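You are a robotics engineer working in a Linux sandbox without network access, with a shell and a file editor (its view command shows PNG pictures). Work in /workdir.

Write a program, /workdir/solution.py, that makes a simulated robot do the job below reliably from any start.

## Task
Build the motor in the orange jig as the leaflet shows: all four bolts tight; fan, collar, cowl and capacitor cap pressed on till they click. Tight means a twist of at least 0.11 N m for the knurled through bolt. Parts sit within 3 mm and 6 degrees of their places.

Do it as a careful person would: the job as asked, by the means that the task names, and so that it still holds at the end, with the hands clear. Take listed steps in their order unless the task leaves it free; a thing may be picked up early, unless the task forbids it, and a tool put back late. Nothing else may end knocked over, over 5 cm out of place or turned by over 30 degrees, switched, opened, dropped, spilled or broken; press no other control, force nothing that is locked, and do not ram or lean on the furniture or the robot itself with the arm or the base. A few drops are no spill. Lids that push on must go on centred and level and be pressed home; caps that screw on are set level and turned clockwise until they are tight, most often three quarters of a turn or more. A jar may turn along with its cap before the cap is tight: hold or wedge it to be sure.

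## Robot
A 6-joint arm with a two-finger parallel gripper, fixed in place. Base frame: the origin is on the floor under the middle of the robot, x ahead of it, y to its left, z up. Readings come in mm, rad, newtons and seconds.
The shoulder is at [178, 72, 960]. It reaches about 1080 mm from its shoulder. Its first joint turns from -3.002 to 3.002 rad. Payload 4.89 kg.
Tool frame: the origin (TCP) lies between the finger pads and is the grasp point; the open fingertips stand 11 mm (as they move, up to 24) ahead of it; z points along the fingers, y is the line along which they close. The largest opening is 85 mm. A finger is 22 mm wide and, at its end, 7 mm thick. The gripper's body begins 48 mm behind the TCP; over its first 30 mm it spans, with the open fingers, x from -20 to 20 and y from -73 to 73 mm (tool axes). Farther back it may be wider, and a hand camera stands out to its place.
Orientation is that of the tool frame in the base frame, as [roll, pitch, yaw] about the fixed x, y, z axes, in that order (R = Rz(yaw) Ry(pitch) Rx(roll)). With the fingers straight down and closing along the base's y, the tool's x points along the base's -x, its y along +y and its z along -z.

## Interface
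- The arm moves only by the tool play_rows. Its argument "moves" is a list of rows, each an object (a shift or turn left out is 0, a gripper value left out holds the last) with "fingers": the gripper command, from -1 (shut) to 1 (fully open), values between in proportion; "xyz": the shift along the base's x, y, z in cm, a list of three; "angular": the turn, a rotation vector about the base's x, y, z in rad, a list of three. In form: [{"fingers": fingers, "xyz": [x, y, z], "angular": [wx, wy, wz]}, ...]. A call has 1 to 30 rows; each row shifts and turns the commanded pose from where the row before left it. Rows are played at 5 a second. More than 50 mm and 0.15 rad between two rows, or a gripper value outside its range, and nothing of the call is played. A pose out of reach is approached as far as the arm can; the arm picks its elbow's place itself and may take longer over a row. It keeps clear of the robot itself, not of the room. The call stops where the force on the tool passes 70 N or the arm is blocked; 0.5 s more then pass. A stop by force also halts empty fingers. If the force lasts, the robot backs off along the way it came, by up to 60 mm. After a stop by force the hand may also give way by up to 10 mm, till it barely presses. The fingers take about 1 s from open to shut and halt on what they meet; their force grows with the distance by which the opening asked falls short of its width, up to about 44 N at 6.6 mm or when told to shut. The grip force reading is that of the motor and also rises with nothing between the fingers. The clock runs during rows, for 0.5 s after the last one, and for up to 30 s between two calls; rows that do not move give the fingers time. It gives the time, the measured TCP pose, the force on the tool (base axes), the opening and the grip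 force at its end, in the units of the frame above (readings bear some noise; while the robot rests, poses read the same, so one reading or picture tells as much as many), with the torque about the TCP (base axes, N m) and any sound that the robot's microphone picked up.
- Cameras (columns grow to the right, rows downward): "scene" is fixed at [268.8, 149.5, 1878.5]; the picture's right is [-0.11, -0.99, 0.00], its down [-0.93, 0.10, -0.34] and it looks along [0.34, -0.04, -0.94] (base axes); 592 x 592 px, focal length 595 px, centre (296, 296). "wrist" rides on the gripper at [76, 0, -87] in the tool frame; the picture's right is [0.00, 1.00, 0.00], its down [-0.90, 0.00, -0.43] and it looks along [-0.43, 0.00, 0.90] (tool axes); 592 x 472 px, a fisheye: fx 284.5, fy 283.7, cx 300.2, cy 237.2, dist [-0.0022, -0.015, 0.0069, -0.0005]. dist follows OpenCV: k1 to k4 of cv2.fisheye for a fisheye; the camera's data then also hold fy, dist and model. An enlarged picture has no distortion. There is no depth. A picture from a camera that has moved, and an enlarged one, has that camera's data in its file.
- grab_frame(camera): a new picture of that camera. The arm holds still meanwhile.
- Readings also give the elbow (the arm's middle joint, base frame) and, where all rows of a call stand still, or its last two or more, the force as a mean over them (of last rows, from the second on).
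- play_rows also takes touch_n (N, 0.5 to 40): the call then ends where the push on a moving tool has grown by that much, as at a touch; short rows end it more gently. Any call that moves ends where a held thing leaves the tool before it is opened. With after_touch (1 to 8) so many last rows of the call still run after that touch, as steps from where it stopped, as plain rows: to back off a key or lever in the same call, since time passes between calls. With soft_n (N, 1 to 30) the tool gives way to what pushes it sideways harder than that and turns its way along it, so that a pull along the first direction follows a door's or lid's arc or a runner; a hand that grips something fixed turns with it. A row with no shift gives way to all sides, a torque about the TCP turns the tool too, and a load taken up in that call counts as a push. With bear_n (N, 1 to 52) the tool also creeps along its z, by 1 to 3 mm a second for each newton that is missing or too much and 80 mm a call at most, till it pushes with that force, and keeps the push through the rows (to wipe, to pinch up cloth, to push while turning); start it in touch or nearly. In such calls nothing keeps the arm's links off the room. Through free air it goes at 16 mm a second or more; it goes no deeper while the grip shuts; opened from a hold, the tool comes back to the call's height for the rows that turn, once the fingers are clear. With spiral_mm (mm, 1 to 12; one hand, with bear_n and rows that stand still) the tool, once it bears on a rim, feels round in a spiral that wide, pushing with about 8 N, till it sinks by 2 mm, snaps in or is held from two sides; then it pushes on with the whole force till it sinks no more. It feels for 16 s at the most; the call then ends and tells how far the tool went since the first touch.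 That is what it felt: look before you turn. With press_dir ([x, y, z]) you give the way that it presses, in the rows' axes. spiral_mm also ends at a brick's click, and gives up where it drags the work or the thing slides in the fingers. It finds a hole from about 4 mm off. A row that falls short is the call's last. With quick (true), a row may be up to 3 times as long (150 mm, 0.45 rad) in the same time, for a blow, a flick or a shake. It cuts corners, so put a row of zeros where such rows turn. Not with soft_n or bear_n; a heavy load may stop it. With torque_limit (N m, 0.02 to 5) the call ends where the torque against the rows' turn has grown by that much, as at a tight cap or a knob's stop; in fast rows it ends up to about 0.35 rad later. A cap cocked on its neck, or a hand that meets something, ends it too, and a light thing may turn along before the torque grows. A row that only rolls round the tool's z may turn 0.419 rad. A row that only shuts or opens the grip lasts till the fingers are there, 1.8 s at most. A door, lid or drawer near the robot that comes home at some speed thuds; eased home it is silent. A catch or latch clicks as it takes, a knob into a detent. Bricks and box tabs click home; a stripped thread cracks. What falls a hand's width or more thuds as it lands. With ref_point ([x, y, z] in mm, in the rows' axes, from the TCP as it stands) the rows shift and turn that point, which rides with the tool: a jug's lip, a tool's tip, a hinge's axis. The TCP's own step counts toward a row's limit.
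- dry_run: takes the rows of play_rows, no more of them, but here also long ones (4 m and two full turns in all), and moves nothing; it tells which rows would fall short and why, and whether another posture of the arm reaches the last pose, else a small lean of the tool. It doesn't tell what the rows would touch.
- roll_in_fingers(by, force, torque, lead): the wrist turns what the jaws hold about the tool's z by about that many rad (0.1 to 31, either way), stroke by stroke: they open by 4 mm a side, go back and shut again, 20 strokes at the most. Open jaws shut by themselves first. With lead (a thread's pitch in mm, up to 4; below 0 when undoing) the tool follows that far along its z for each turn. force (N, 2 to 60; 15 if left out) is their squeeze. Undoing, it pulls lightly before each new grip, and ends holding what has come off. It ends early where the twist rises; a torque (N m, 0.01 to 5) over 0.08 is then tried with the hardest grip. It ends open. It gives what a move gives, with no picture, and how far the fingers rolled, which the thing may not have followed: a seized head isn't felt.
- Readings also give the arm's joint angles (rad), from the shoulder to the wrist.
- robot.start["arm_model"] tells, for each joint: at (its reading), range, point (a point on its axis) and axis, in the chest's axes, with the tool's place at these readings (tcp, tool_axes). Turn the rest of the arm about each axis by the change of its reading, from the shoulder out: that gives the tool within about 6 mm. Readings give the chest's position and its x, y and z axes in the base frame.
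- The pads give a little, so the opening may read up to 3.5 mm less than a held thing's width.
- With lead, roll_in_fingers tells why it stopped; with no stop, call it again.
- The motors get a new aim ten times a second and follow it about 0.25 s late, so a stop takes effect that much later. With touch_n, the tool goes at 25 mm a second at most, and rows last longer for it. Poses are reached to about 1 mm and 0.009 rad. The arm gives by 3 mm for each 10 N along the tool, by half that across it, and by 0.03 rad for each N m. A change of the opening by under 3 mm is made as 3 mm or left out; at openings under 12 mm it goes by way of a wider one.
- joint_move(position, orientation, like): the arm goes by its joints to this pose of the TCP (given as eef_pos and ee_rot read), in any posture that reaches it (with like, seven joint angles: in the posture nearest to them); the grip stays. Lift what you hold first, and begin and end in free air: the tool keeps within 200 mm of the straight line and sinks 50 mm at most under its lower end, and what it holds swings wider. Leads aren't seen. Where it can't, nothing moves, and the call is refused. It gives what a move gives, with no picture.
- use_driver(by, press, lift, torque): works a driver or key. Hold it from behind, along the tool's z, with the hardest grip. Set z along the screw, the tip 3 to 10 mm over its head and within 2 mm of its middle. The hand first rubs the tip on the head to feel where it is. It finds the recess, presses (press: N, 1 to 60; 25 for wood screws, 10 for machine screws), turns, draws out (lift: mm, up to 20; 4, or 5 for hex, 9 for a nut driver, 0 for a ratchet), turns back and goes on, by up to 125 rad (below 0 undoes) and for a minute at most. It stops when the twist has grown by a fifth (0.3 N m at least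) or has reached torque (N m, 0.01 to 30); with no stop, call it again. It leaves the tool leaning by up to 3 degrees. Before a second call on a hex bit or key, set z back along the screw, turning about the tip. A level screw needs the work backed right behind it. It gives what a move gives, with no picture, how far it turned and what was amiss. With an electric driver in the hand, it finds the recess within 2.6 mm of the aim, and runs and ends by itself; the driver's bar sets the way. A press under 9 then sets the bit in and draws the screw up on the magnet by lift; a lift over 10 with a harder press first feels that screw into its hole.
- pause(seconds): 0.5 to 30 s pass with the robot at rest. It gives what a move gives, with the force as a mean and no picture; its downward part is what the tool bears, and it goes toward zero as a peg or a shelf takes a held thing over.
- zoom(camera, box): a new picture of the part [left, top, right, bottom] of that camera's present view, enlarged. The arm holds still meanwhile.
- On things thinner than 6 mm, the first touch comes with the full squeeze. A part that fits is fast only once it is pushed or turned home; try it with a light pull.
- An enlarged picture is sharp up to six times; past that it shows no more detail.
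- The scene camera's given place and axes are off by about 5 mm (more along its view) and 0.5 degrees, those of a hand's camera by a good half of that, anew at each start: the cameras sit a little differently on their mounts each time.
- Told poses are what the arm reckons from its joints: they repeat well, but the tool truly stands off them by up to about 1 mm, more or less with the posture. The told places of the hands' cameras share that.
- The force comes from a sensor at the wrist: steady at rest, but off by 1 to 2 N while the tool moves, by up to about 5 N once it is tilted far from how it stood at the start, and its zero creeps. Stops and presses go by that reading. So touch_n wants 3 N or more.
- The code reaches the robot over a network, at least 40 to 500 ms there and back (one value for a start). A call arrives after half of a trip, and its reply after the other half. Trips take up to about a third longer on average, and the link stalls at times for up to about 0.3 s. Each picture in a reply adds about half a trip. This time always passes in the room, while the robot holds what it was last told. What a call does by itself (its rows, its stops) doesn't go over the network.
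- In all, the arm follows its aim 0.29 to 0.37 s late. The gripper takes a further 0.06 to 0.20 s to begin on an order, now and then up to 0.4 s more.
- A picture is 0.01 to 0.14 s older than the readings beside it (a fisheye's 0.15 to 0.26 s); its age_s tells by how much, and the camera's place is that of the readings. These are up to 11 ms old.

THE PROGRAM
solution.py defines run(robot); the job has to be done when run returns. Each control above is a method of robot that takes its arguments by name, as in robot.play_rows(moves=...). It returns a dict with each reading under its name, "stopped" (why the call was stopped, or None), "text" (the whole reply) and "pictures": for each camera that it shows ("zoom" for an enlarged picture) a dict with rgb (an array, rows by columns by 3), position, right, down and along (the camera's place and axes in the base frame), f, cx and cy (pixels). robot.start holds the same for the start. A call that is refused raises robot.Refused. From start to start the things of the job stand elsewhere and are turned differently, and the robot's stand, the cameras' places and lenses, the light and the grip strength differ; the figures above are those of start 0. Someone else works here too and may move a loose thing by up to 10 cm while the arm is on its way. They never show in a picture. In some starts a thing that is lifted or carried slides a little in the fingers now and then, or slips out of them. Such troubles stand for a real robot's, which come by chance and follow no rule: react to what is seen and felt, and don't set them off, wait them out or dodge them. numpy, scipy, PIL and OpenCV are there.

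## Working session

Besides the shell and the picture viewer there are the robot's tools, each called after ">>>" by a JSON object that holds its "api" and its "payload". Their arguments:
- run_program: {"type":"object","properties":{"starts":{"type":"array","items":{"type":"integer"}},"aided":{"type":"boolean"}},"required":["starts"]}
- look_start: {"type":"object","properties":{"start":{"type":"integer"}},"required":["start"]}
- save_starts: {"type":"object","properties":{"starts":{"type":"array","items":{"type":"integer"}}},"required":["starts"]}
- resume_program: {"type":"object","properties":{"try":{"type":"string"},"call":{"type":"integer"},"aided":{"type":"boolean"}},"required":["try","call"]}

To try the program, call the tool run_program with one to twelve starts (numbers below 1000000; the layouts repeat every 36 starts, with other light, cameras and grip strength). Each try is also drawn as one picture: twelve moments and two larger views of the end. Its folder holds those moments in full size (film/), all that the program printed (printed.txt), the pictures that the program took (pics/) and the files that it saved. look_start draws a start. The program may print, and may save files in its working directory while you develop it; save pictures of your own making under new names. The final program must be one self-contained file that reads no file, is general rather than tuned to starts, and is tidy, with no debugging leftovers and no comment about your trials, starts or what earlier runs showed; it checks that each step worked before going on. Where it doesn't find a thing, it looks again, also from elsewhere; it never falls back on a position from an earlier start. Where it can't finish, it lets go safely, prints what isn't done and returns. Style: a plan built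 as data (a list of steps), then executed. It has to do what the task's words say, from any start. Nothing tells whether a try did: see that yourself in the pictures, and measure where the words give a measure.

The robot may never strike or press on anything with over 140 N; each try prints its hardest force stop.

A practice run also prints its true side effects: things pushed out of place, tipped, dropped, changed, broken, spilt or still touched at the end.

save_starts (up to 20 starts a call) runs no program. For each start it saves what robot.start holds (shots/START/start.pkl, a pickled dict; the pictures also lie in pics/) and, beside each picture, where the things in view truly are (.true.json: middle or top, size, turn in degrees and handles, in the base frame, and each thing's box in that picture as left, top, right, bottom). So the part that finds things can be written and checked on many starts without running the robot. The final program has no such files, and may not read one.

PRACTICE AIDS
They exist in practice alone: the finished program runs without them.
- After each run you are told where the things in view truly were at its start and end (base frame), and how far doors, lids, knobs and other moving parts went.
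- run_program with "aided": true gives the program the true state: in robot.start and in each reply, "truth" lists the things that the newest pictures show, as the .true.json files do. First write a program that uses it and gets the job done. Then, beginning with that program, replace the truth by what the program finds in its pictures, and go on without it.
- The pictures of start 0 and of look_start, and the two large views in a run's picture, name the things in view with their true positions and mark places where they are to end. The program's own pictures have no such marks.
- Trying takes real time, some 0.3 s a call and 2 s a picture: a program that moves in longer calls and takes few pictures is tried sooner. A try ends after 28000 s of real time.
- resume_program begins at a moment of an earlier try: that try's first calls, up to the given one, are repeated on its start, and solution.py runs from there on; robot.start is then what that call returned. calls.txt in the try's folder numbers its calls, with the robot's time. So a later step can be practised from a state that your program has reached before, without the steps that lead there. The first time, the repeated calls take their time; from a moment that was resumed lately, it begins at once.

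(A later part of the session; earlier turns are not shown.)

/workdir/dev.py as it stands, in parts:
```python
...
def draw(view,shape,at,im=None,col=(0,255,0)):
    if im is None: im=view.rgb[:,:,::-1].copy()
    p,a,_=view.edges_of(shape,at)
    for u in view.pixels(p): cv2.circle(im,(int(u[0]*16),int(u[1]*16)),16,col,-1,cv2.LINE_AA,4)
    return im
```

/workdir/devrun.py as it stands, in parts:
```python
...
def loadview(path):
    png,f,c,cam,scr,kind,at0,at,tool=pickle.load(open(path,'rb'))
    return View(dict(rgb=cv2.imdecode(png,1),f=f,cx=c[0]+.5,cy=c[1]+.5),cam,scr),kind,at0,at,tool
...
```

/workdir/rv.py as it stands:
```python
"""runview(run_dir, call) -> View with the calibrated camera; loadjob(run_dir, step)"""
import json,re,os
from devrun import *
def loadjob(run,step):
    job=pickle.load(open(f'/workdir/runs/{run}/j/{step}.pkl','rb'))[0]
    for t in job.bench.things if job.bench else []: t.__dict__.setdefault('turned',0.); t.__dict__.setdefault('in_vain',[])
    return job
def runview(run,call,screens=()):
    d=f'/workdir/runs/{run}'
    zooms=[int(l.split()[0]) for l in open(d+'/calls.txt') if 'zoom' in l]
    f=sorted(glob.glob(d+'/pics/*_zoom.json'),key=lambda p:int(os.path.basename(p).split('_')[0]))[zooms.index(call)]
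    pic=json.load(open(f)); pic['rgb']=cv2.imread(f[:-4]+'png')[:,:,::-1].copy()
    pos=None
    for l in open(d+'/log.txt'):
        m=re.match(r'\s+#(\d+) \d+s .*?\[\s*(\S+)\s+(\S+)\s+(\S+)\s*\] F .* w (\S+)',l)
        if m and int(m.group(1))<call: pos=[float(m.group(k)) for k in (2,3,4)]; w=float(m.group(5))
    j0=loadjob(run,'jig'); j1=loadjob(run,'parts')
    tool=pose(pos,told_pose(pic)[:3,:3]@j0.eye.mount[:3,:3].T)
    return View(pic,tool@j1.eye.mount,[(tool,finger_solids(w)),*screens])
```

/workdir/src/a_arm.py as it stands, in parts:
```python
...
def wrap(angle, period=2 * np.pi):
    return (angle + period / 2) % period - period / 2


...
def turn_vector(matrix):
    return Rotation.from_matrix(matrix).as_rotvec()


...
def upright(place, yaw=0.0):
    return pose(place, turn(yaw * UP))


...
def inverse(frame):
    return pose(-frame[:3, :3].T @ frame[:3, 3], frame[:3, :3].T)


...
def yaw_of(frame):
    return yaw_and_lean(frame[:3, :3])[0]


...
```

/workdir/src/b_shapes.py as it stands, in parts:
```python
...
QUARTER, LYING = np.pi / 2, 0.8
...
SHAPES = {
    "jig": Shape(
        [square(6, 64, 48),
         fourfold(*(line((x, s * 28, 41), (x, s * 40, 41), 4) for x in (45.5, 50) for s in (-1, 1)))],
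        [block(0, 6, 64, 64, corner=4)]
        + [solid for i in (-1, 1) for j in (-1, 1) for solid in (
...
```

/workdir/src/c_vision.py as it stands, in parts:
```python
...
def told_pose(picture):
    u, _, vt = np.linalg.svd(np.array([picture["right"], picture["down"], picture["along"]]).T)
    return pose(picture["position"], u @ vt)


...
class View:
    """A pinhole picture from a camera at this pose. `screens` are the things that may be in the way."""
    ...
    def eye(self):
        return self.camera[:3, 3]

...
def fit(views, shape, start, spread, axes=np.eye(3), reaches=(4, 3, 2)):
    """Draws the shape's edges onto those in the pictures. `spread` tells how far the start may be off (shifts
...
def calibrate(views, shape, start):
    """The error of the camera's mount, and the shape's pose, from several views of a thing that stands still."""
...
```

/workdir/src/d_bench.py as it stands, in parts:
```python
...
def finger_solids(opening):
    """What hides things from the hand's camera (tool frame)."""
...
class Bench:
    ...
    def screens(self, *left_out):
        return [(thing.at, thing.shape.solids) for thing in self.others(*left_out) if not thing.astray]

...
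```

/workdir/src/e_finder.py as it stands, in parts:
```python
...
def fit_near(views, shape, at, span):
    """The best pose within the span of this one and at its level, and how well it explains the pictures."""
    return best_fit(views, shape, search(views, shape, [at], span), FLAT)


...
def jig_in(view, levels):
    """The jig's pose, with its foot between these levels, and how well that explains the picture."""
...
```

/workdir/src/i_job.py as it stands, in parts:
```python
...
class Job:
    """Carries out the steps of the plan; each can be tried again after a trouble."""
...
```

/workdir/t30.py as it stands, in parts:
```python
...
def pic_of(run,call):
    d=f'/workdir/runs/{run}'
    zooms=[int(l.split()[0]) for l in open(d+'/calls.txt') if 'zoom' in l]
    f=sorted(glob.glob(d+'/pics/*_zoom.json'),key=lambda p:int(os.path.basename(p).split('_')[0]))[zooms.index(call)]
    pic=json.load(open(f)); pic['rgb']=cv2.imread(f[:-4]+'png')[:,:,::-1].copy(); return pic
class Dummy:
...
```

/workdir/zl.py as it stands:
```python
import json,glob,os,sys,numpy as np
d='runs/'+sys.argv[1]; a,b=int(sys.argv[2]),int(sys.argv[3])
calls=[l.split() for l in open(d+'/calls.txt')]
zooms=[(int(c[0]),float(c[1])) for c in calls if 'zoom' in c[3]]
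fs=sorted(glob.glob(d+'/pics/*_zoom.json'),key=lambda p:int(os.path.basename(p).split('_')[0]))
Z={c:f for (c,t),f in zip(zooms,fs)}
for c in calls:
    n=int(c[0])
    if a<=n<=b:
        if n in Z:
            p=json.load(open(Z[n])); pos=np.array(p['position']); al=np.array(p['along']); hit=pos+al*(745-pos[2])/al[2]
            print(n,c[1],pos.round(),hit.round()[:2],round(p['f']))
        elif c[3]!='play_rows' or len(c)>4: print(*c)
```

View /tmp/m1.png

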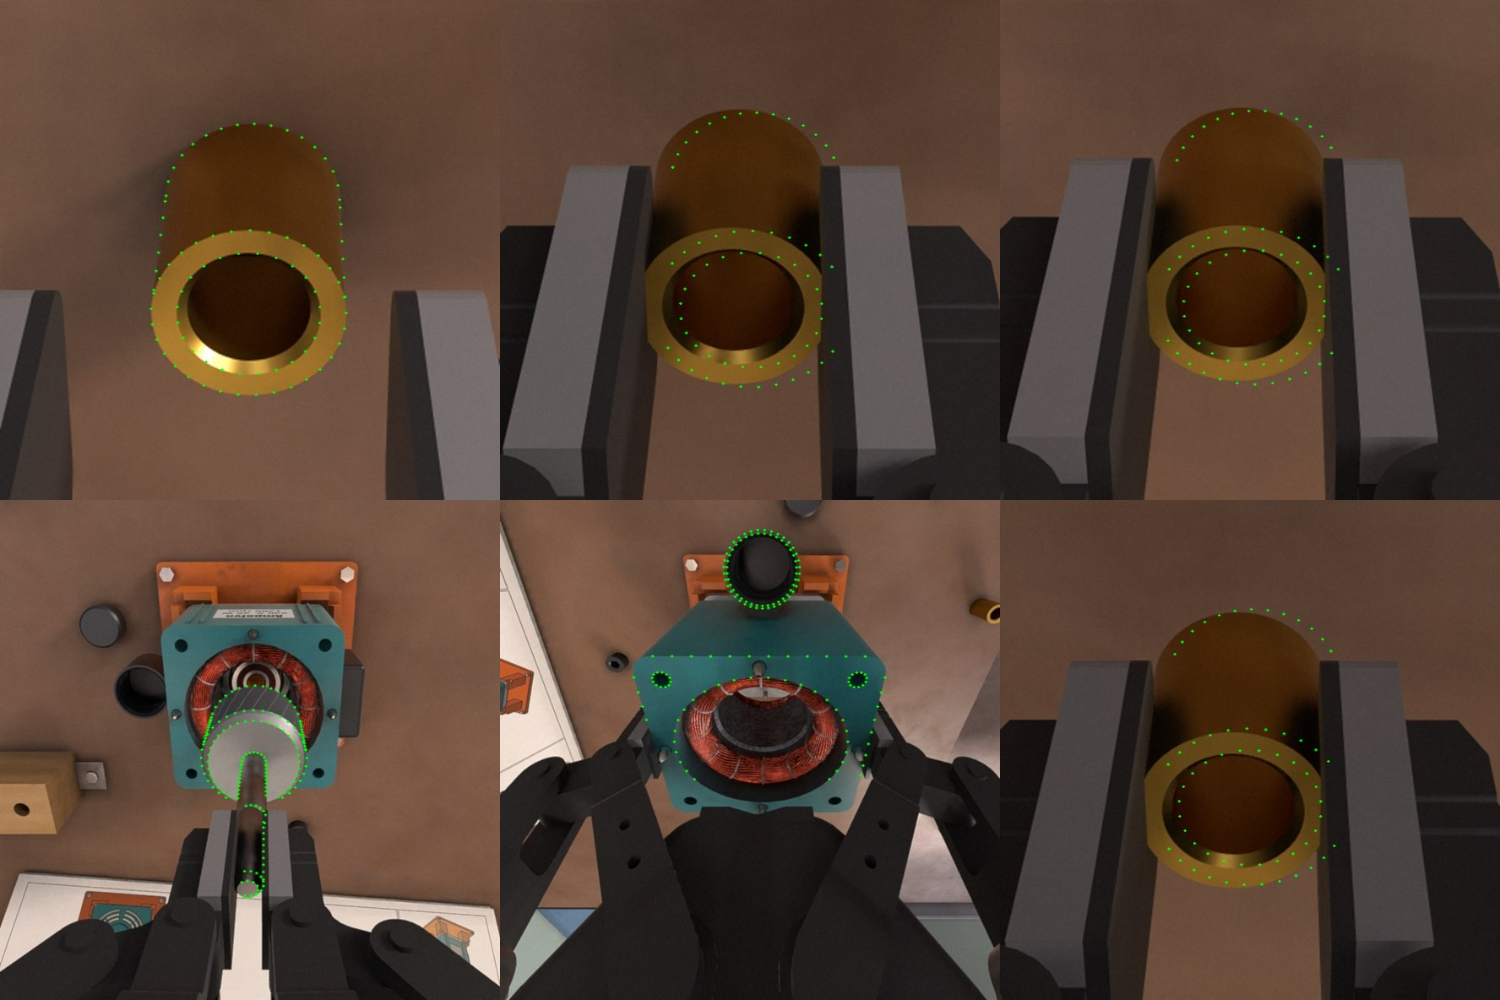

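```bash
cd /workdir; cat src/f_eye.py src/h_scout.py; grep -n "def calibrate" -A48 src/c_vision.py src/e_finder.py | cut -d- -f3- | head -70
```

```text
from e_finder import *  # dev

# ---------------------------------------------------------------- the hand's camera


class Eye:
    """Takes enlarged pictures with the wrist camera."""

    def __init__(self, arm):
        self.arm = arm
        picture = arm.robot.start["pictures"]["wrist"]
        self.mount = inverse(arm.tool) @ told_pose(picture)
        self.f, self.centre = picture["f"], np.array([picture["cx"], picture["cy"]])
        self.size = np.array(picture["rgb"].shape[1::-1])

    def look(self, point, radius, screens=()):
        """A picture of what lies within the radius of this point."""
        camera = self.arm.tool @ self.mount
        x, y, z = apply(inverse(camera), point)
        middle = self.centre + self.f * np.arctan2(np.hypot(x, y), z) * unit(np.array([x, y]))
        half = np.clip(self.f * np.arctan(radius / np.linalg.norm([x, y, z])), 40, self.size[1] / 2 - 1)
        middle = np.clip(middle, half, self.size - half)
        reply = self.arm.robot.zoom(camera="wrist", box=[int(v) for v in (*(middle - half), *(middle + half))])
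        fingers = (self.arm.tool, finger_solids(self.arm.opening))
        return View(reply["pictures"]["zoom"], camera, [fingers, *screens])

    def viewpoint(self, point, height, heading, slant, tilt):
        """The tool pose from which the camera, this high above the point, sees it at this heading and slant."""
        axes = hand_axes(heading, tilt)
        camera = point + height * (UP - np.tan(slant) * level(heading))
        return pose(camera - axes @ self.mount[:3, 3], axes)
from g_hands import *  # dev

# ---------------------------------------------------------------- looking for things

SOUGHT = ["rack", "rear shield", "front shield", "stator", "cowl", "fan", "capacitor", "rotor", "bearing", "bearing",
          "washer", "sleeve", "cap", "collar"]
TWINS = {"front shield": "rear shield", "rear shield": "front shield"}
STATIONS = [(150, -135), (150, 135), (150, 400), (-90, 400), (-90, 135), (-90, -135), (-90, -400), (150, -400)]
# Each further round of looking comes from another side and asks less of a match.
ROUNDS = [(0.0, 0.66), (0.9, 0.58), (-0.9, 0.5), (2.2, 0.47)]
CERTAIN = 0.79
# Heading, slant and tilt of the views of the jig from which the camera's mount is measured.
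MOUNT_VIEWS = [(0, 0.3, 0), (1.5, 0.3, 0), (-1.5, 0.3, 0), (0, 0.75, 0.45), (0, -0.15, -0.45), (0, -0.05, 0),
               (1, 0.7, 0.4)]


def find_jig(arm, eye):
    """The jig's rough pose, with x away from the robot."""
    start, scene = arm.tool, arm.robot.start["pictures"]["scene"]
    levels = (start[2, 3] - 450, start[2, 3] - 100)
    for swing in (0, 0.7, -0.7, 1.4, -1.4):
        if swing:
            arm.move(shifted(upright([0, 0, 0], swing) @ start, 100 * UP))
            scene = arm.robot.grab_frame(camera="scene")["pictures"]["scene"]
        at, share = jig_in(View(scene, told_pose(scene)), levels)
        if share < 0.7:
            at, share = jig_in(eye.look(apply(arm.tool @ eye.mount, [0, 0, 300]), 600), levels)
        if share > 0.6:
            bearing = np.arctan2(*(at[:3, 3] - arm.shoulder)[1::-1])
            return upright(at[:3, 3], bearing + wrap(yaw_of(at) - bearing, QUARTER))
    raise Trouble("the jig is not to be seen")


class Scout:
    """Finds out where the things on the bench are."""

    def __init__(self, hands):
        self.hands, self.arm, self.eye, self.bench = hands, hands.arm, hands.eye, hands.bench

    def go_and_see(self, point, height, heading):
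        """Moves the camera this high over the table, to where it sees the point as steeply as the arm allows."""
        point = np.array([point[0], point[1], self.bench.table])
        outward = np.arctan2(*(point - self.arm.shoulder)[1::-1])
        tools = [self.eye.viewpoint(point, height, outward + share * wrap(heading - outward), slant, tilt)
                 for slant, tilt in ((0.2, 0), (0.35, 0), (0.45, 0.15), (0.6, 0.3), (0.75, 0.45), (0.9, 0.6))
                 for share in (1, 0.5)]
        balls = hand_balls(FULL_OPENING, tip_ahead(FULL_OPENING))
        free = [tool for tool in filter(self.arm.reaches, tools) if self.hands.lowest([tool], balls, 20) <= tool[2, 3]]
        if free or height > 450:
            self.hands.travel(free[0] if free else self.hands.within_reach(tools[-1]), FULL_OPENING)
        else:
            self.go_and_see(point, height + 60, heading)

    def measure_jig(self):
        """Finds the jig exactly, and with it the table's height and the true mount of the camera."""
        bench, jig = self.bench, self.bench.one("jig")
        self.go_and_see(jig.middle, 390, yaw_of(jig.at))
        at, share = jig_in(self.eye.look(jig.middle, 160), (bench.table - 70, bench.table + 70))
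        if share < 0.4:
            raise Trouble("the jig is not where it seemed to be")
        at = upright(at[:3, 3], yaw_of(jig.at) + wrap(yaw_of(at) - yaw_of(jig.at), QUARTER))
        middle, views = apply(at, [0, 0, 20]), []
        for heading, slant, tilt in MOUNT_VIEWS:
            tool = self.eye.viewpoint(middle, 260 * np.cos(slant), yaw_of(at) + heading, slant, tilt)
            self.hands.travel(self.hands.within_reach(tool))
            views.append(self.eye.look(middle, 100))
        fix, at, share = calibrate(views, jig.shape, at)
        self.hands.note("calibrated", fix[:3, 3], at[:3, 3], share)  # dev
        if share < 0.6:
            raise Trouble("the views of the jig do not agree")
        self.eye.mount = self.eye.mount @ fix
        jig.at, bench.frame, bench.table = at, at, at[2, 3]

    def candidates(self, view, thing, lost_at):
        """Poses in which the thing may be in this picture, the likeliest first. Near where it was lost, it may also
        rest on others."""
        shape, bench, found = thing.shape, self.bench, []
        feet = () if lost_at is None else bench.ledges(lost_at)
        postures = [False, True] if thing.astray and shape.toppled else [shape.slender]
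        for foot in {0, *feet, REST_HEIGHT * (thing.kind == "washer")}:
            for lying in postures:
                colours = shape.toppled[3] if lying else shape.colours
                size, top = max(outer for _, _, outer, _ in colours), colours[0][0] * UP
                apart = thing.astray and not foot
                spots = view.spots(colours, bench.table + foot, np.clip(size / 18, 1, 3), 25, apart)
                free = [place for score, place in spots if score > (0.15 if apart else 0.3) and bench.spans(place)
                        and view.shows(place[None] + top, 12)[0] and bench.gap(place + top) > 1
                        and (foot not in feet or bench.gap(place) < 3)
                        and not bench.in_line(thing.kind, place + top, view.eye)]
                for place in free[:2 if thing.kind == "rotor" else 4]:
                    at, share = examine(view, shape, place, lying)
                    found.append((likeness(view, shape, at, share) - 0.15 * (foot in feet), at))
        if thing.astray and shape.slender:
            for ends in [ends for ends in view.streaks("grey", bench.table, 32) if bench.spans(ends).all()][:2]:
                at, share = along_streak(view, shape, ends)
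                found.append((likeness(view, shape, at, share), at))
        if feet and shape.radius > 30 and all(worth < 0.6 for worth, _ in found):
            levels = bench.table + np.arange(15, max(feet) + 61, 25)
            near = [place for _, place in view.spots(shape.colours[:1] + shape.colours[-1:], levels.mean(), 3, 25)
                    if np.linalg.norm((place - lost_at)[:2]) < 130]
            found += [tumbled(view, shape, place + shape.colours[0][0] * UP, levels)[::-1] for place in near[:2]]
        return [at for worth, at in sorted(found, key=lambda item: -item[0])[:3] if worth > 0.3]

    def recognise(self, wide, thing, lost_at, sure):
        """Looks closely at the thing's candidates. Returns how well the best one matches, its pose and its
        picture; these two are None if there is none that matches better than `sure`."""
        shape, best = thing.shape, (sure, None, None)
        for thing.at in self.candidates(wide, thing, lost_at):
            close = self.hands.look_at(thing, 30 if thing.kind == "washer" else 12)
            at, share = fit_near([close], shape, thing.at, 3)
            worth = likeness(close, shape, at, share)
            if 0.2 < worth < CERTAIN and (thing.lying or thing.astray):
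                other, share = prop_up([close], shape, at, self.bench.table)
                if likeness(close, shape, other, share) > worth + 0.08:
                    at, worth = other, likeness(close, shape, other, share) - 0.04
            if thing.kind in TWINS and fit_near([close], SHAPES[TWINS[thing.kind]], at, 4)[1] > worth:
                continue
            self.hands.seen("scan", close, thing, at, worth)  # dev
            if worth > best[0] and close.edges_of(shape, at)[2] > 0.5 and self.bench.admits(shape, at):
                best = worth, at, close
            if best[0] > CERTAIN:
                break
        return best

    def scan(self, point, height, heading, sought, sure, lost_at=None):
        """Looks round the point for the sought things, and moves those it recognises to the bench."""
        bench, unsure = self.bench, {}
        self.go_and_see(point, height, heading)
        wide = self.eye.look(np.array([point[0], point[1], bench.table]), 0.72 * height)
        for thing in list(sought):
            wide.screens = wide.screens[:1] + bench.screens()
            worth, at, close = self.recognise(wide, thing, lost_at, sure)
            if close:
                sought.remove(thing)
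                self.enter(thing, at, close)
                flat = lean_of(at) < 0.01 and (at[2, 3] < bench.table + 1 or bench.on_rest(thing))
                if thing.kind == "stator" or thing.loose and not (flat and worth > CERTAIN):
                    unsure[thing] = max(sure - 0.12, 0.4) if flat else 0.4
        for thing, enough in unsure.items():
            if self.size_up(thing) < enough:
                thing.astray = True
                bench.things.remove(thing)
                sought.append(thing)
        return wide

    def enter(self, thing, at, view):
        """Puts a thing that was found on the bench, with what belongs to it."""
        bench = self.bench
        thing.at, thing.astray, thing.socket, thing.loose = at, False, 0.0, thing.kind != "rack"
        bench.things.append(thing)
        if thing.kind == "rack":
            for slot in RACK_SLOTS:
                bench.add("bolt", at @ pose([*slot, RACK_FLOOR]), True, BOLT_SOCKET)
        if thing.kind == "washer" and abs(at[2, 3] - bench.table - REST_HEIGHT) < 3:
            bench.things = bench.others(*bench.all("rest"))
            view.screens = view.screens[:1] + bench.screens()
            rest, _ = examine(view, SHAPES["rest"], np.r_[at[:2, 3], bench.table], False)
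            bench.add("rest", rest, False)

    def size_up(self, thing):
        """Measures a thing from several sides, since it may rest on others or be the other way round.
        Returns how well it matches."""
        shape, table = thing.shape, self.bench.table
        views, bearing = [], np.arctan2(*(thing.middle - self.arm.shoulder)[1::-1])
        for heading in (bearing, bearing + 1.1, bearing - 1.1):
            self.go_and_see(thing.middle - 35 * level(heading), thing.middle[2] - table + 205, heading)
            views.append(self.hands.look_at(thing, 20))
        at, share = thing.at, 0.0
        for first in range(3):
            if share < 0.52:
                propped = prop_up(views[first:] + views[:first], shape, at, table)
                at, share = max((at, share), propped, key=lambda item: item[1])
        flat = laid_flat(shape, at, table + REST_HEIGHT * self.bench.on_rest(thing))
        settled, its_share = best_fit(views, shape, [flat], FLAT)
        hull = apply(at, shape.hull())
        doubt = 1.0 if hull[:, 2].min() < table - 3.5 else 0.03 if self.bench.holds_up(thing, at) else 0.15
        if its_share > share - doubt or np.linalg.norm(hull - apply(flat, shape.hull()), axis=1).max() < 3:
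            at, share = settled, its_share
        for view in views: self.hands.seen("size", view, thing, at, share)  # dev
        thing.at = at
        return min(share + thing.shine, np.mean([likeness(view, shape, at, share) for view in views]))

    def sweep(self, sought):
        """Goes over the whole table for the leaflet and the sought things; those not found stay in `sought`."""
        bench, views = self.bench, []
        for turned, sure in ROUNDS:
            for station in STATIONS:
                if not sought and bench.all("leaflet"):
                    return
                view = self.scan(apply(bench.frame, [*station, 0]), 390, yaw_of(bench.frame) + turned, sought, sure)
                views = views[-1:] + [view]
                if len(views) > 1 and not bench.all("leaflet"):
                    leaflet = leaflet_in(views, bench.frame)
                    if leaflet is not None:
                        bench.add("leaflet", leaflet, False)
            for thing in sought:
                thing.astray = thing.kind != "rack"

    def survey(self):
        self.bench.things, sought = self.bench.all("jig"), [Thing(kind, None) for kind in SOUGHT]
        self.sweep(sought)
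        if sought:
            raise Trouble("not to be seen: " + ", ".join(thing.kind for thing in sought))

    def find_again(self, thing, seat=None):
        """Looks for a part that is astray: on its seat, round where it was last known, then everywhere."""
        bench, last, middle = self.bench, thing.at, thing.middle
        bearing = np.arctan2(*(middle - self.arm.shoulder)[1::-1])
        for expected in (seat, self.hands.home if thing.socket else None):
            if expected is not None and np.linalg.norm((expected - last)[:2, 3]) < 70:
                thing.at = expected
                self.go_and_see(thing.middle, thing.middle[2] - bench.table + 260, bearing)
                if self.hands.locate(thing, 4, PROPPED) and thing.at[2, 3] > expected[2, 3] - 4:
                    return
        thing.astray = True
        bench.things.remove(thing)
        sought = [thing]
        try:
            for turned, sure in ROUNDS[:3]:
                if sought:
                    self.scan(middle, 350, bearing + turned, sought, sure, middle)
            self.sweep(sought)
        finally:
            if sought:
                thing.at = last
                bench.things.append(thing)
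src/c_vision.py:241:def calibrate(views, shape, start):
    """The error of the camera's mount, and the shape's pose, from several views of a thing that stands still."""
    spread, change = np.array([4, 4, 6, 0.01, 0.01, 0.01, 20, 20, 20, 0.001, 0.001, 0.1]), np.zeros(12)
    guesses, believed = [], [view.camera for view in views]
    for view in views:
        depths = [shifted(start, step * unit(view.eye - start[:3, 3])) for step in range(-15, 16, 3)]
        guesses.append(fit([view], shape, search([view], shape, depths, 8)[0], (5, 5, 5, 0.005, 0.005, 0.05))[0])
    for reach in (2, 3, 2):
        found = []
        for view, guess in zip(views, guesses):
            points, along, _ = view.edges_of(shape, guess)
            pixels, normal, clear = view.nearest_edges(points, along, reach)
            found.append((view, apply(inverse(guess), points[clear]), pixels[clear], normal[clear]))

        def misses(change):
            at = nudged(start, change[6:], start[:3, 3])
            for view, camera in zip(views, believed):
                view.camera = camera @ nudged(np.eye(4), change[:6])
            return np.concatenate([((v.pixels(apply(at, p)) - u) * n).sum(1) for v, p, u, n in found])

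        for tolerance in (10, 2, 0.7):
            change = settle(misses, change, spread, tolerance, 30 * len(views))
        share = (np.abs(misses(change)) < 1).mean()
        guesses = [nudged(start, change[6:], start[:3, 3])] * len(views)
    return nudged(np.eye(4), change[:6]), guesses[0], share
```

```bash
cd /workdir; grep -n "def told_pose" -A8 src/*.py | cut -d- -f3-; grep -n "^class View" -A32 src/c_vision.py | cut -d- -f2-; head -12 runs/055_start398/log.txt; python3 - <<'E'
import os,sys
sys.path.insert(0,'/workdir')
from t30 import *
p=pickle.load(open('/workdir/shots/398/start.pkl','rb'))
print({k:v for k,v in p['pictures']['wrist'].items() if k!='rgb'}); print(p['eef_pos'],p['ee_rot'])
print({k:v for k,v in pic_of('052_start398',4).items() if k!='rgb'})
E
sed -n 1,12p runs/052_start398/calls.txt | cut -c1-200
```

```text
src/c_vision.py:18:def told_pose(picture):
    u, _, vt = np.linalg.svd(np.array([picture["right"], picture["down"], picture["along"]]).T)
    return pose(picture["position"], u @ vt)


def screened(screens, points, eye):
    """Whether any of the screens, each a pose and its solids, stands between each point and the eye."""
    blocked = np.zeros(len(points), bool)
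    for frame, solids in screens:
31:class View:
    """A pinhole picture from a camera at this pose. `screens` are the things that may be in the way."""

    def __init__(self, picture, camera, screens=()):
        self.camera, self.screens = camera, list(screens)
        self.f, self.centre = picture["f"], np.array([picture["cx"], picture["cy"]]) - 0.5
        self.rgb = picture["rgb"]
        self.tones = np.sqrt(self.rgb.astype(np.float32) / 255 + 0.02)
        self.smooth = cv2.GaussianBlur(self.tones, (0, 0), 0.8)
        self.cache = {}

    @property
    def eye(self):
        return self.camera[:3, 3]

    def pixels(self, points):
        seen = (points - self.eye) @ self.camera[:3, :3]
        return seen[..., :2] / np.maximum(seen[..., 2:], 1.0) * self.f + self.centre

    def on_level(self, pixels, z):
        rays = np.concatenate([(pixels - self.centre) / self.f, np.ones(pixels.shape[:-1] + (1,))], -1)
        rays = rays @ self.camera[:3, :3].T
        return self.eye + rays * ((z - self.eye[2]) / np.minimum(rays[..., 2], -0.05))[..., None]

    def grain(self, point):
        """The size of a pixel at this point."""
        return max((point - self.eye) @ self.camera[:3, 2], 1.0) / self.f

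    def shows(self, points, border=3):
        pixels = self.pixels(points)
        seen = ((pixels > border) & (pixels < np.array(self.rgb.shape[1::-1]) - 1 - border)).all(-1)
        return seen & ~screened(self.screens, points, self.eye)

      #127 296s play_  [423.  524.1 832.6] F [0.2, -0.6, 0.2] w 85.0  
      #128 299s play_  [422.8 524.1 952.6] F [-0.3, 0.2, 0.0] w 85.0  
      #129 301s pause {'seconds': 1.0} [422.8 524.1 952.6] F [-0.4, -0.1, 0.2] w 85.0  
      #131 305s play_  [ 629.1  531.3 1042.8] F [-0.1, -0.3, 0.2] w 85.0  
   #133 scan rack: moved [ 0.08 -0.19  0.07] [-0.  -0.   0.1] share 0.92 at [603.7 472.2   0.1] 
   #136 scan stator: moved [ 0.05 -0.15 -0.08] [-0.  -0.   0.1] share 0.86 at [378.2 643.3  -0.1] 
   #137 scan cowl: moved [-0.59  1.53 -0.07] [ 0.  -0.   1.8] share 0.26 at [411.7 605.9  -0.1] 
   #138 scan fan: moved [ 0.04 -0.16 -0.01] [ 0.  0. -0.] share 0.90 at [619.2 308.2   0. ] 
   #139 scan capacitor: moved [-0.38 -0.16 -0.06] [ 0.  0. -0.] share 0.21 at [488.7 436.5  -0.1] 
   #140 scan capacitor: moved [-0.81 -0.57 -0.03] [-0. -0.  0.] share 0.24 at [488.3 436.1  -0. ] 
   #141 scan capacitor: moved [-0.87 -0.54 -0.03] [-0. -0.  0.] share 0.25 at [488.3 436.1  -0. ] 
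   #142 scan rotor: moved [-96.3  43.2 -24. ] [-55.6  22.9 169.2] share 0.41 at [298.1 625.2  -3.6] 
{'position': array([ 525.9,  -17.2, 1132.3]), 'right': array([-0.,  1., -0.]), 'down': array([0.9 , 0.  , 0.43]), 'along': array([ 0.43,  0.  , -0.9 ]), 'f': 284.5, 'cx': 300.2, 'cy': 237.2, 'fy': 283.7, 'dist': array([-0.  , -0.01,  0.01, -0.  ]), 'model': 'fisheye', 'age_s': 0.201}
[600.8, -16.5, 1044.3] [3.141, 0.0, -3.14]
{'position': [375.7, 466.1, 1008.5], 'right': [-0.7081, 0.7061, -0.0002], 'down': [0.6378, 0.6398, 0.4289], 'along': [0.3029, 0.3036, -0.9033], 'f': 691.6, 'cx': 294.9, 'cy': 423.3, 'age_s': 0.2}
1 7.5 s play_rows
2 7.9 s zoom
3 11.9 s play_rows
4 12.3 s zoom
5 16.9 s play_rows
6 17.4 s zoom
7 24.1 s play_rows
8 24.6 s zoom
9 29.3 s play_rows
10 29.8 s zoom
11 33.5 s play_rows
12 34.0 s zoom
```

```bash
cd /workdir; cat t30.py | head -40; cat runs/052_start398/printed.txt | cut -c1-160 | head -40; python3 zl.py 052_start398 200 330 | cut -c1-120 | head -70
```

```text
"""offline scenes with a lying bolt: list of (name, wide view, bench, lost_at, true pose or None)"""
from rv import *
def pic_of(run,call):
    d=f'/workdir/runs/{run}'
    zooms=[int(l.split()[0]) for l in open(d+'/calls.txt') if 'zoom' in l]
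    f=sorted(glob.glob(d+'/pics/*_zoom.json'),key=lambda p:int(os.path.basename(p).split('_')[0]))[zooms.index(call)]
    pic=json.load(open(f)); pic['rgb']=cv2.imread(f[:-4]+'png')[:,:,::-1].copy(); return pic
class Dummy:
    Refused=RuntimeError
    def __init__(s,start): s.start=start
def scene341():
    run='048_start341'; job=Job(Dummy(pickle.load(open('/workdir/shots/341/start.pkl','rb'))))
    views=[View(p,told_pose(p)) for p in (pic_of(run,c) for c in range(4,17,2))]
    at,share=jig_in(views[0],(720,760)); at=upright(at[:3,3],np.pi/4+wrap(yaw_of(at)-np.pi/4,QUARTER))
    fix,at,share=calibrate(views,SHAPES['jig'],at); print('cal',fix[:3,3],at[:3,3],np.degrees(yaw_of(at)),share)
    m0=job.eye.mount; job.eye.mount=m0@fix
    job.bench=b=Bench(at); job.hands=Hands(job.arm,job.eye,b); job.scout=Scout(job.hands); job.parts={'jig':b.one('jig')}
    def view(c,w=85):
        p=pic_of(run,c); return View(p,told_pose(p)@fix,[(told_pose(p)@inverse(m0),finger_solids(w))])
    for s in PLAN[3:12]:
        if s.on: job.parts[s.name]=b.add(s.kind,job.parts[s.on].at@upright(s.offset,s.yaw),False,s.entry)
    v=view(289); T=b.table
    for k,xy,yaw in (('fan',(715,590),0),('collar',(947,500),0),('cowl',(512,907),-134),('cap',(564,336),0),('capacitor',(806,217),0)):
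        b.add(k,upright([*xy,T],np.radians(yaw)))
    b.add('rest',upright([702,246,T],np.radians(-50)),False)
    g=[upright([817,470,T],np.radians(-45)+k*np.pi)@pose([-RACK_SLOTS[0][0],-RACK_SLOTS[0][1],0]) for k in (0,1)]
    rack,sh=max((fit_near([v],SHAPES['rack'],a,5) for a in g),key=lambda i:i[1]); print('rack',rack[:3,3],sh)
    job.scout.enter(Thing('rack',None),rack,v)
    b.add('leaflet',leaflet_in([view(284),v],b.frame),False)
    bolt=min(b.all('bolt'),key=lambda t:np.linalg.norm(t.middle-at[:3,3])); job.parts['bolt 1']=bolt
    job.hands.home=bolt.at
    job.seat=job.parts['rear shield'].at@pose([*BOLT_HOLES[0],-69.2]); bolt.at=shifted(job.seat,80*UP); bolt.astray=True
    return job,view
if __name__=='__main__':
    job,view=scene341()
    ims=[]
    for c in (284,289,294,299):
        v=view(c); im=None
        for t in job.bench.things:
            if not t.astray and t.kind!='leaflet': im=draw(v,t.shape,t.at,im)
front shield: a part slipped out of the fingers
front bearing: a part slipped out of the fingers
front bearing: a part slipped out of the fingers
rotor upright in the rack: the rotor does not go in
rear bearing: the bearing is not where it was
rear bearing: not to be seen: bearing
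rear bearing: not to be seen: bearing
rear bearing: not to be seen: bearing
rear bearing: not to be seen: bearing
rear bearing: not to be seen: bearing
rear bearing: not to be seen: bearing
Not done: rear bearing, washer, rear shield, bolt 1, bolt 2, bolt 3, bolt 4, bolt 1 tight, bolt 3 tight, bolt 2 tight, bolt 4 tight, fan, collar, cowl, capacito
200 447.1 [756. 231. 929.] [757. 166.] 534
204 455.6 [757. 188. 900.] [757. 133.] 285
206 463.1 [496. 410. 892.] [850. 616.] 285
209 468.4 [494. 410. 877.] [821. 597.] 287
222 489.6 [496. 408. 878.] [819. 596.] 287
236 512.5 [493. 408. 877.] [820. 598.] 287
248 532.1 [497. 408. 877.] [824. 598.] 287
258 548.4 [496. 412. 877.] [821. 598.] 287
264 559.6 s pause
267 567.7 [757. 187. 930.] [757. 122.] 287
276 589.8 [ 692.  161. 1090.] [852. 205.] 287
277 594.1 [ 692.  161. 1090.] [852. 205.] 989
279 600.4 [682. 156. 966.] [784. 181.] 597
281 604.8 [742. 102. 966.] [766. 204.] 597
283 610.9 [702. 235. 966.] [773. 155.] 596
285 624.0 [575. 439. 970.] [651. 515.] 138
287 628.7 [757. 251. 960.] [757. 174.] 618
289 631.2 [757. 219. 929.] [756. 153.] 511
293 639.5 [757. 183. 907.] [757. 125.] 302
295 647.0 [490. 407. 891.] [847. 613.] 301
300 660.7 [431. 374. 892.] [795. 584.] 667
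302 665.5 [ 535.  434. 1067.] [668. 510.] 725
304 668.0 [ 536.  434. 1022.] [651. 500.] 664
309 677.1 [ 537.  434. 1051.] [664. 507.] 543
311 684.2 [ 372.  470. 1062.] [479. 577.] 545
318 701.2 [ 371.  469. 1048.] [473. 572.] 734
320 706.0 [257. 323. 924.] [317. 383.] 2063
322 708.5 [256. 322. 879.] [302. 368.] 2043
326 714.5 [256. 323. 873.] [300. 367.] 1774
328 719.9 [ 371.  470. 1038.] [472. 570.] 1791
```

```bash
cd /workdir; cat > /tmp/q1.py <<'E'
import os,sys
sys.path.insert(0,'/workdir')
from t30 import *
import devrun
run='052_start398'
views=[View(p,told_pose(p)) for p in (pic_of(run,c) for c in range(4,17,2))]
at,share=jig_in(views[0],(720,760)); at=upright(at[:3,3],np.pi/4+wrap(yaw_of(at)-np.pi/4,QUARTER))
fix,at,share=calibrate(views,SHAPES['jig'],at); print('fix',fix[:3,3],turn_vector(fix[:3,:3]),at[:3,3],share)
p=pic_of(run,326); print({k:v for k,v in p.items() if k!='rgb'})
cv2.imwrite('/tmp/a.png',p['rgb'][:,:,::-1])
v=devrun.loadview('/workdir/runs/055_start398/v/311_hold.pkl')
print(type(v), [type(x) for x in v] if isinstance(v,(tuple,list)) else v.__dict__.keys())
if isinstance(v,(tuple,list)): v=v[0]
print(v.f,v.centre,v.rgb.shape); print('mount',inverse(v.screens[0][0])@v.camera)
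cv2.imwrite('/tmp/b.png',v.rgb[:,:,::-1])
E
python3 /tmp/q1.py; grep -n "def loadview" -B12 -A12 devrun.py | cut -c1-200; ls runs/055_start398/pics | head -5
```

```text
fix [ 3.94 -2.12 -2.17] [-0.01  0.    0.  ] [425.22 522.96 741.29] 0.9755102040816327
{'position': [256.4, 322.9, 873.1], 'right': [-0.711, 0.7032, 0.0012], 'down': [0.6338, 0.64, 0.4345], 'along': [0.3048, 0.3097, -0.9006], 'f': 1774.1, 'cx': 356.9, 'cy': -11.7, 'age_s': 0.21}
<class 'tuple'> [<class 'c_vision.View'>, <class 'str'>, <class 'numpy.ndarray'>, <class 'numpy.ndarray'>, <class 'numpy.ndarray'>]
1804.1 [337.   1.] (592, 592, 3)
mount [[  0.    -0.9   -0.44  78.4 ]
 [  1.     0.     0.     2.53]
 [ -0.    -0.44   0.9  -88.58]
 [  0.     0.     0.     1.  ]]
23-    mid=apply(at,[11.5*(thing.kind=='stator'),0,thing.shape.height/2])
24-    c=[t for t in truth if NAMES.get(t['name'])==thing.kind]
25-    if not c: return ''
26-    t=min(c,key=lambda t:np.linalg.norm(mid-t['centre']))
27-    return 'ERR %s tilt %s'%((mid-t['centre']).round(1),t.get('tilt'))
28-def seen(self,what,view,thing,at,share):
29-    n=self.arm.robot.n
30-    log(f'   #{n} {what} {thing.kind}: moved',at[:3,3]-thing.at[:3,3],np.degrees(turn_vector(at[:3,:3]@thing.at[:3,:3].T)).round(1),'share %.2f'%share,'at',(at[:3,3]-self.bench.table*UP).round(1),t
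31-    if what!='hold-loose' and (what!='scan' or share>.45): cv2.imwrite(f'o_{n:03d}_{what}_{thing.kind.replace(" ","_")}_{id(view)%97}.jpg',draw(view,thing.shape,at),[1,88])
32-    if what in('hold','locate','size') and share<.62:
33-        os.makedirs('v',exist_ok=True)
34-        pickle.dump((cv2.imencode('.png',view.rgb)[1],view.f,view.centre,view.camera,view.screens,thing.kind,thing.at,at,self.arm.tool),open(f'v/{n:03d}_{what}.pkl','wb'))
35:def loadview(path):
36-    png,f,c,cam,scr,kind,at0,at,tool=pickle.load(open(path,'rb'))
37-    return View(dict(rgb=cv2.imdecode(png,1),f=f,cx=c[0]+.5,cy=c[1]+.5),cam,scr),kind,at0,at,tool
38-Hands.seen=seen
39-Hands.note=lambda self,*a: log('  ',*a)
40-T0=time.time()
41-def print_step(job,step):
42-    log(f'== {step.name} at call {job.arm.robot.n}, clock {job.arm.reply["clock"]}, real {time.time()-T0:.0f}, cpu {time.process_time():.0f}')
43-    NOW.update(job=job,step=step)
44-    r,tr=job.arm.robot,job.troubles; job.arm.robot=job.troubles=None
45-    os.makedirs('j',exist_ok=True); pickle.dump((job,r.n),open(f'j/{step.name.replace(" ","_")}.pkl','wb')); job.arm.robot,job.troubles=r,tr
46-i_job.print_step=print_step
47-def both(*a):
160_zoom.json
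160_zoom.png
163_zoom.json
163_zoom.png
164_zoom.json
```

```bash
cd /workdir; cat > /tmp/q2.py <<'E'
import os,sys
sys.path.insert(0,'/workdir')
from t30 import *
import devrun
np.set_printoptions(precision=4,suppress=True)
st=pickle.load(open('/workdir/shots/398/start.pkl','rb'))
print({k:v for k,v in st['pictures']['wrist'].items() if k!='rgb'}, st['eef_pos'], st['ee_rot'])
job=Job(Dummy(st)); m0=job.eye.mount; print(m0)
run='052_start398'
views=[View(p,told_pose(p)) for p in (pic_of(run,c) for c in range(4,17,2))]
at,share=jig_in(views[0],(720,760)); at=upright(at[:3,3],np.pi/4+wrap(yaw_of(at)-np.pi/4,QUARTER))
fix,at,share=calibrate(views,SHAPES['jig'],at); print('fix',fix[:3,3],turn_vector(fix[:3,:3]),at[:3,3],share)
print(m0@fix)
v,kind,at0,at1,tool=devrun.loadview('/workdir/runs/055_start398/v/311_hold.pkl')
print('055 mount\n',inverse(tool)@v.camera)
sh=SHAPES['sleeve']
a,s=fit_near([v],sh,at0,3); print('055 sleeve in tool',(inverse(tool)@a)[:3,3],s,'in cam',(inverse(v.camera)@a)[:3,3], 'expected',(inverse(tool)@at0)[:3,3])
p=pic_of(run,326); cam=told_pose(p)@fix; t=told_pose(p)@inverse(m0); w=View(p,cam,[(t,finger_solids(15.5))])
e=t@inverse(tool)@at0
a,s=fit_near([w],sh,e,3); print('052 sleeve in tool',(inverse(t)@a)[:3,3],s,'in cam',(inverse(cam)@a)[:3,3])
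print(fit([w], sh, e, (0.3, 0.6, 0.15, 0.003, 0.002, 0.01), t[:3,:3], (5, 3, 2))[1])
cv2.imwrite('/tmp/m1.png',np.hstack([draw(w,sh,e),draw(v,sh,at0)]))
E
python3 /tmp/q2.py
```

```text
{'position': array([ 525.9,  -17.2, 1132.3]), 'right': array([-0.0021,  1.    , -0.0004]), 'down': array([0.9023, 0.0021, 0.4311]), 'along': array([ 0.4311,  0.0005, -0.9023]), 'f': 284.5, 'cx': 300.2, 'cy': 237.2, 'fy': 283.7, 'dist': array([-0.0022, -0.015 ,  0.0069, -0.0005]), 'model': 'fisheye', 'age_s': 0.201} [600.8, -16.5, 1044.3] [3.141, 0.0, -3.14]
[[  0.0005  -0.9023  -0.4311  74.901 ]
 [  1.       0.0009  -0.0007  -0.5286]
 [  0.001   -0.4311   0.9023 -88.0003]
 [  0.       0.       0.       1.    ]]
fix [ 3.9359 -2.1191 -2.1652] [-0.0055  0.0019  0.0003] [425.2192 522.963  741.2929] 0.9755102040816327
[[  0.001   -0.8999  -0.436   77.7486]
 [  1.       0.0006   0.0012   3.407 ]
 [ -0.0008  -0.4361   0.8999 -89.0364]
 [  0.       0.       0.       1.    ]]
055 mount
 [[  0.002   -0.8999  -0.4361  78.4047]
 [  1.       0.0014   0.0017   2.535 ]
 [ -0.0009  -0.4361   0.8999 -88.5832]
 [  0.       0.       0.       1.    ]]
055 sleeve in tool [ 0.3519 -1.4796 33.1815] 0.8181818181818182 in cam [ -4.2834  17.1325 143.6075] expected [ 0.1571  0.     33.051 ]
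052 sleeve in tool [-1.2503 -0.7038 31.3506] 0.9166666666666666 in cam [ -4.2904  18.5958 142.7814]
0.23728813559322035
```

View /tmp/m1.png

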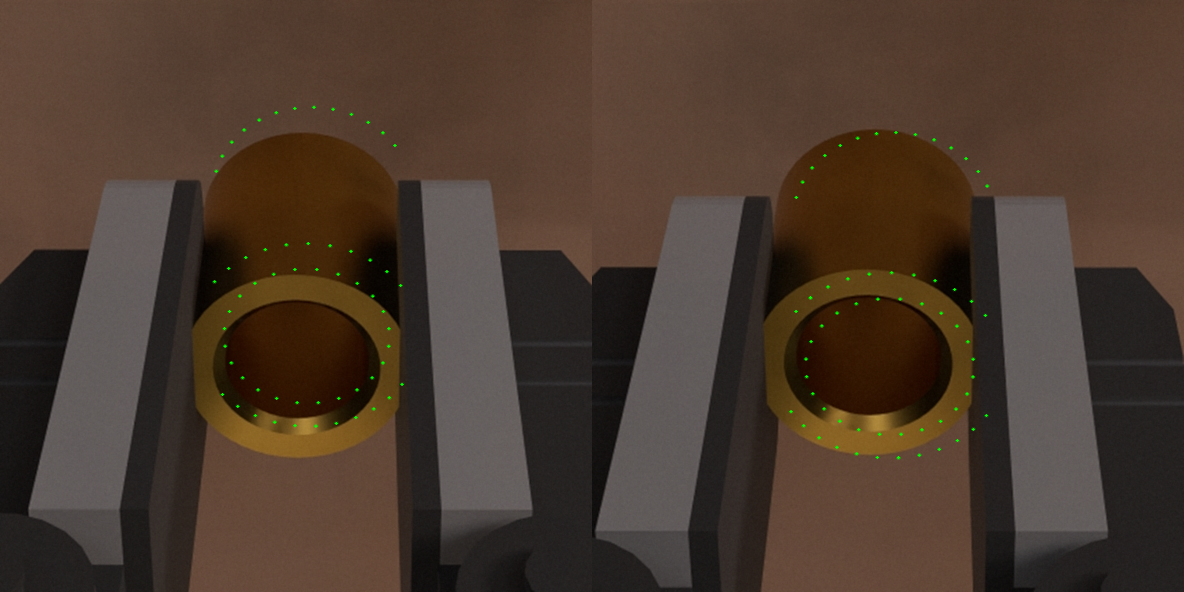

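```bash
cd /workdir; grep -n "def note" -A22 src/a_arm.py | cut -d- -f2-; cat > /tmp/q3.py <<'E'
import os,sys
sys.path.insert(0,'/workdir')
from t30 import *
import devrun
np.set_printoptions(precision=4,suppress=True)
run='055_start398'
js=[json.load(open(f)) for f in glob.glob(f'runs/{run}/pics/*_zoom.json')]
for f in sorted(glob.glob(f'runs/{run}/v/*.pkl'))[:14]:
    v,kind,at0,at1,tool=devrun.loadview(f)
    p=min(js,key=lambda p:abs(p['f']-v.f)+abs(p['cx']-.5-v.centre[0])+abs(p['cy']-.5-v.centre[1])+np.linalg.norm(np.array(p['position'])-v.eye))
    m=inverse(tool)@told_pose(p); print(os.path.basename(f),tool[:3,3].round(0),m[:3,3].round(2),m[1,:3].round(4))
E
python3 /tmp/q3.py
```

```text
110:    def note(self, reply):
        self.reply = reply  # dev
        self.tool = pose(reply["eef_pos"], Rotation.from_euler("xyz", reply["ee_rot"]).as_matrix())
        self.force = np.array(reply["wrist_force"], float)  # dev
        self.opening = reply["width"]
        heard = reply.get("heard", "")
        self.clicks += ("snap" in heard or "click" in heard) - ("pop" in heard)
        return reply

    @property
    def place(self):
        return self.tool[:3, 3]

    def play(self, rows, **options):
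        """Plays the rows; returns why they were stopped, or None."""
        for first in range(0, len(rows), 30):
            reply = self.note(self.robot.play_rows(moves=rows[first:first + 30], **options))
            if self.loaded and "left the tool" in (reply["stopped"] or ""):
                raise Dropped("a part slipped out of the fingers")
            if reply["stopped"]:
                return reply["stopped"]
        return None

153_size.pkl [373. 640. 894.] [ 75.18  -0.35 -87.95] [1.     0.0018 0.0001]
167_size.pkl [373. 643. 895.] [ 75.29  -0.72 -87.85] [1.     0.0013 0.0007]
195_size.pkl [371. 641. 896.] [ 74.91  -0.4  -87.5 ] [ 1.      0.0006 -0.0004]
206_size.pkl [752. 183. 879.] [ 75.18   0.82 -87.8 ] [ 1.      0.0017 -0.    ]
212_size.pkl [372. 641. 895.] [ 75.08  -0.52 -87.75] [1.     0.0018 0.0001]
225_size.pkl [372. 642. 894.] [ 75.19  -0.39 -87.85] [ 1.      0.0006 -0.0004]
270_locate.pkl [756. 256. 846.] [ 77.66  -1.16 -87.36] [ 1.      0.0009 -0.0016]
272_locate.pkl [757. 226. 813.] [ 77.38  -1.37 -87.36] [ 1.      0.0013 -0.0014]
297_hold.pkl [425. 522. 954.] [ 75.84  -1.21 -87.85] [ 1.      0.0017 -0.0012]
303_locate.pkl [426. 522. 963.] [ 75.53  -1.12 -87.9 ] [ 1.      0.0012 -0.0004]
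311_hold.pkl [311. 377. 788.] [ 75.82  -1.16 -87.92] [1.     0.001  0.0003]
315_hold.pkl [311. 377. 819.] [ 75.62  -1.06 -87.86] [ 1.      0.0014 -0.0003]
331_hold.pkl [193. 544. 787.] [ 75.87  -1.24 -87.85] [1.     0.0003 0.    ]
335_hold.pkl [194. 544. 816.] [ 76.14  -1.17 -88.05] [1.     0.0004 0.0004]
```

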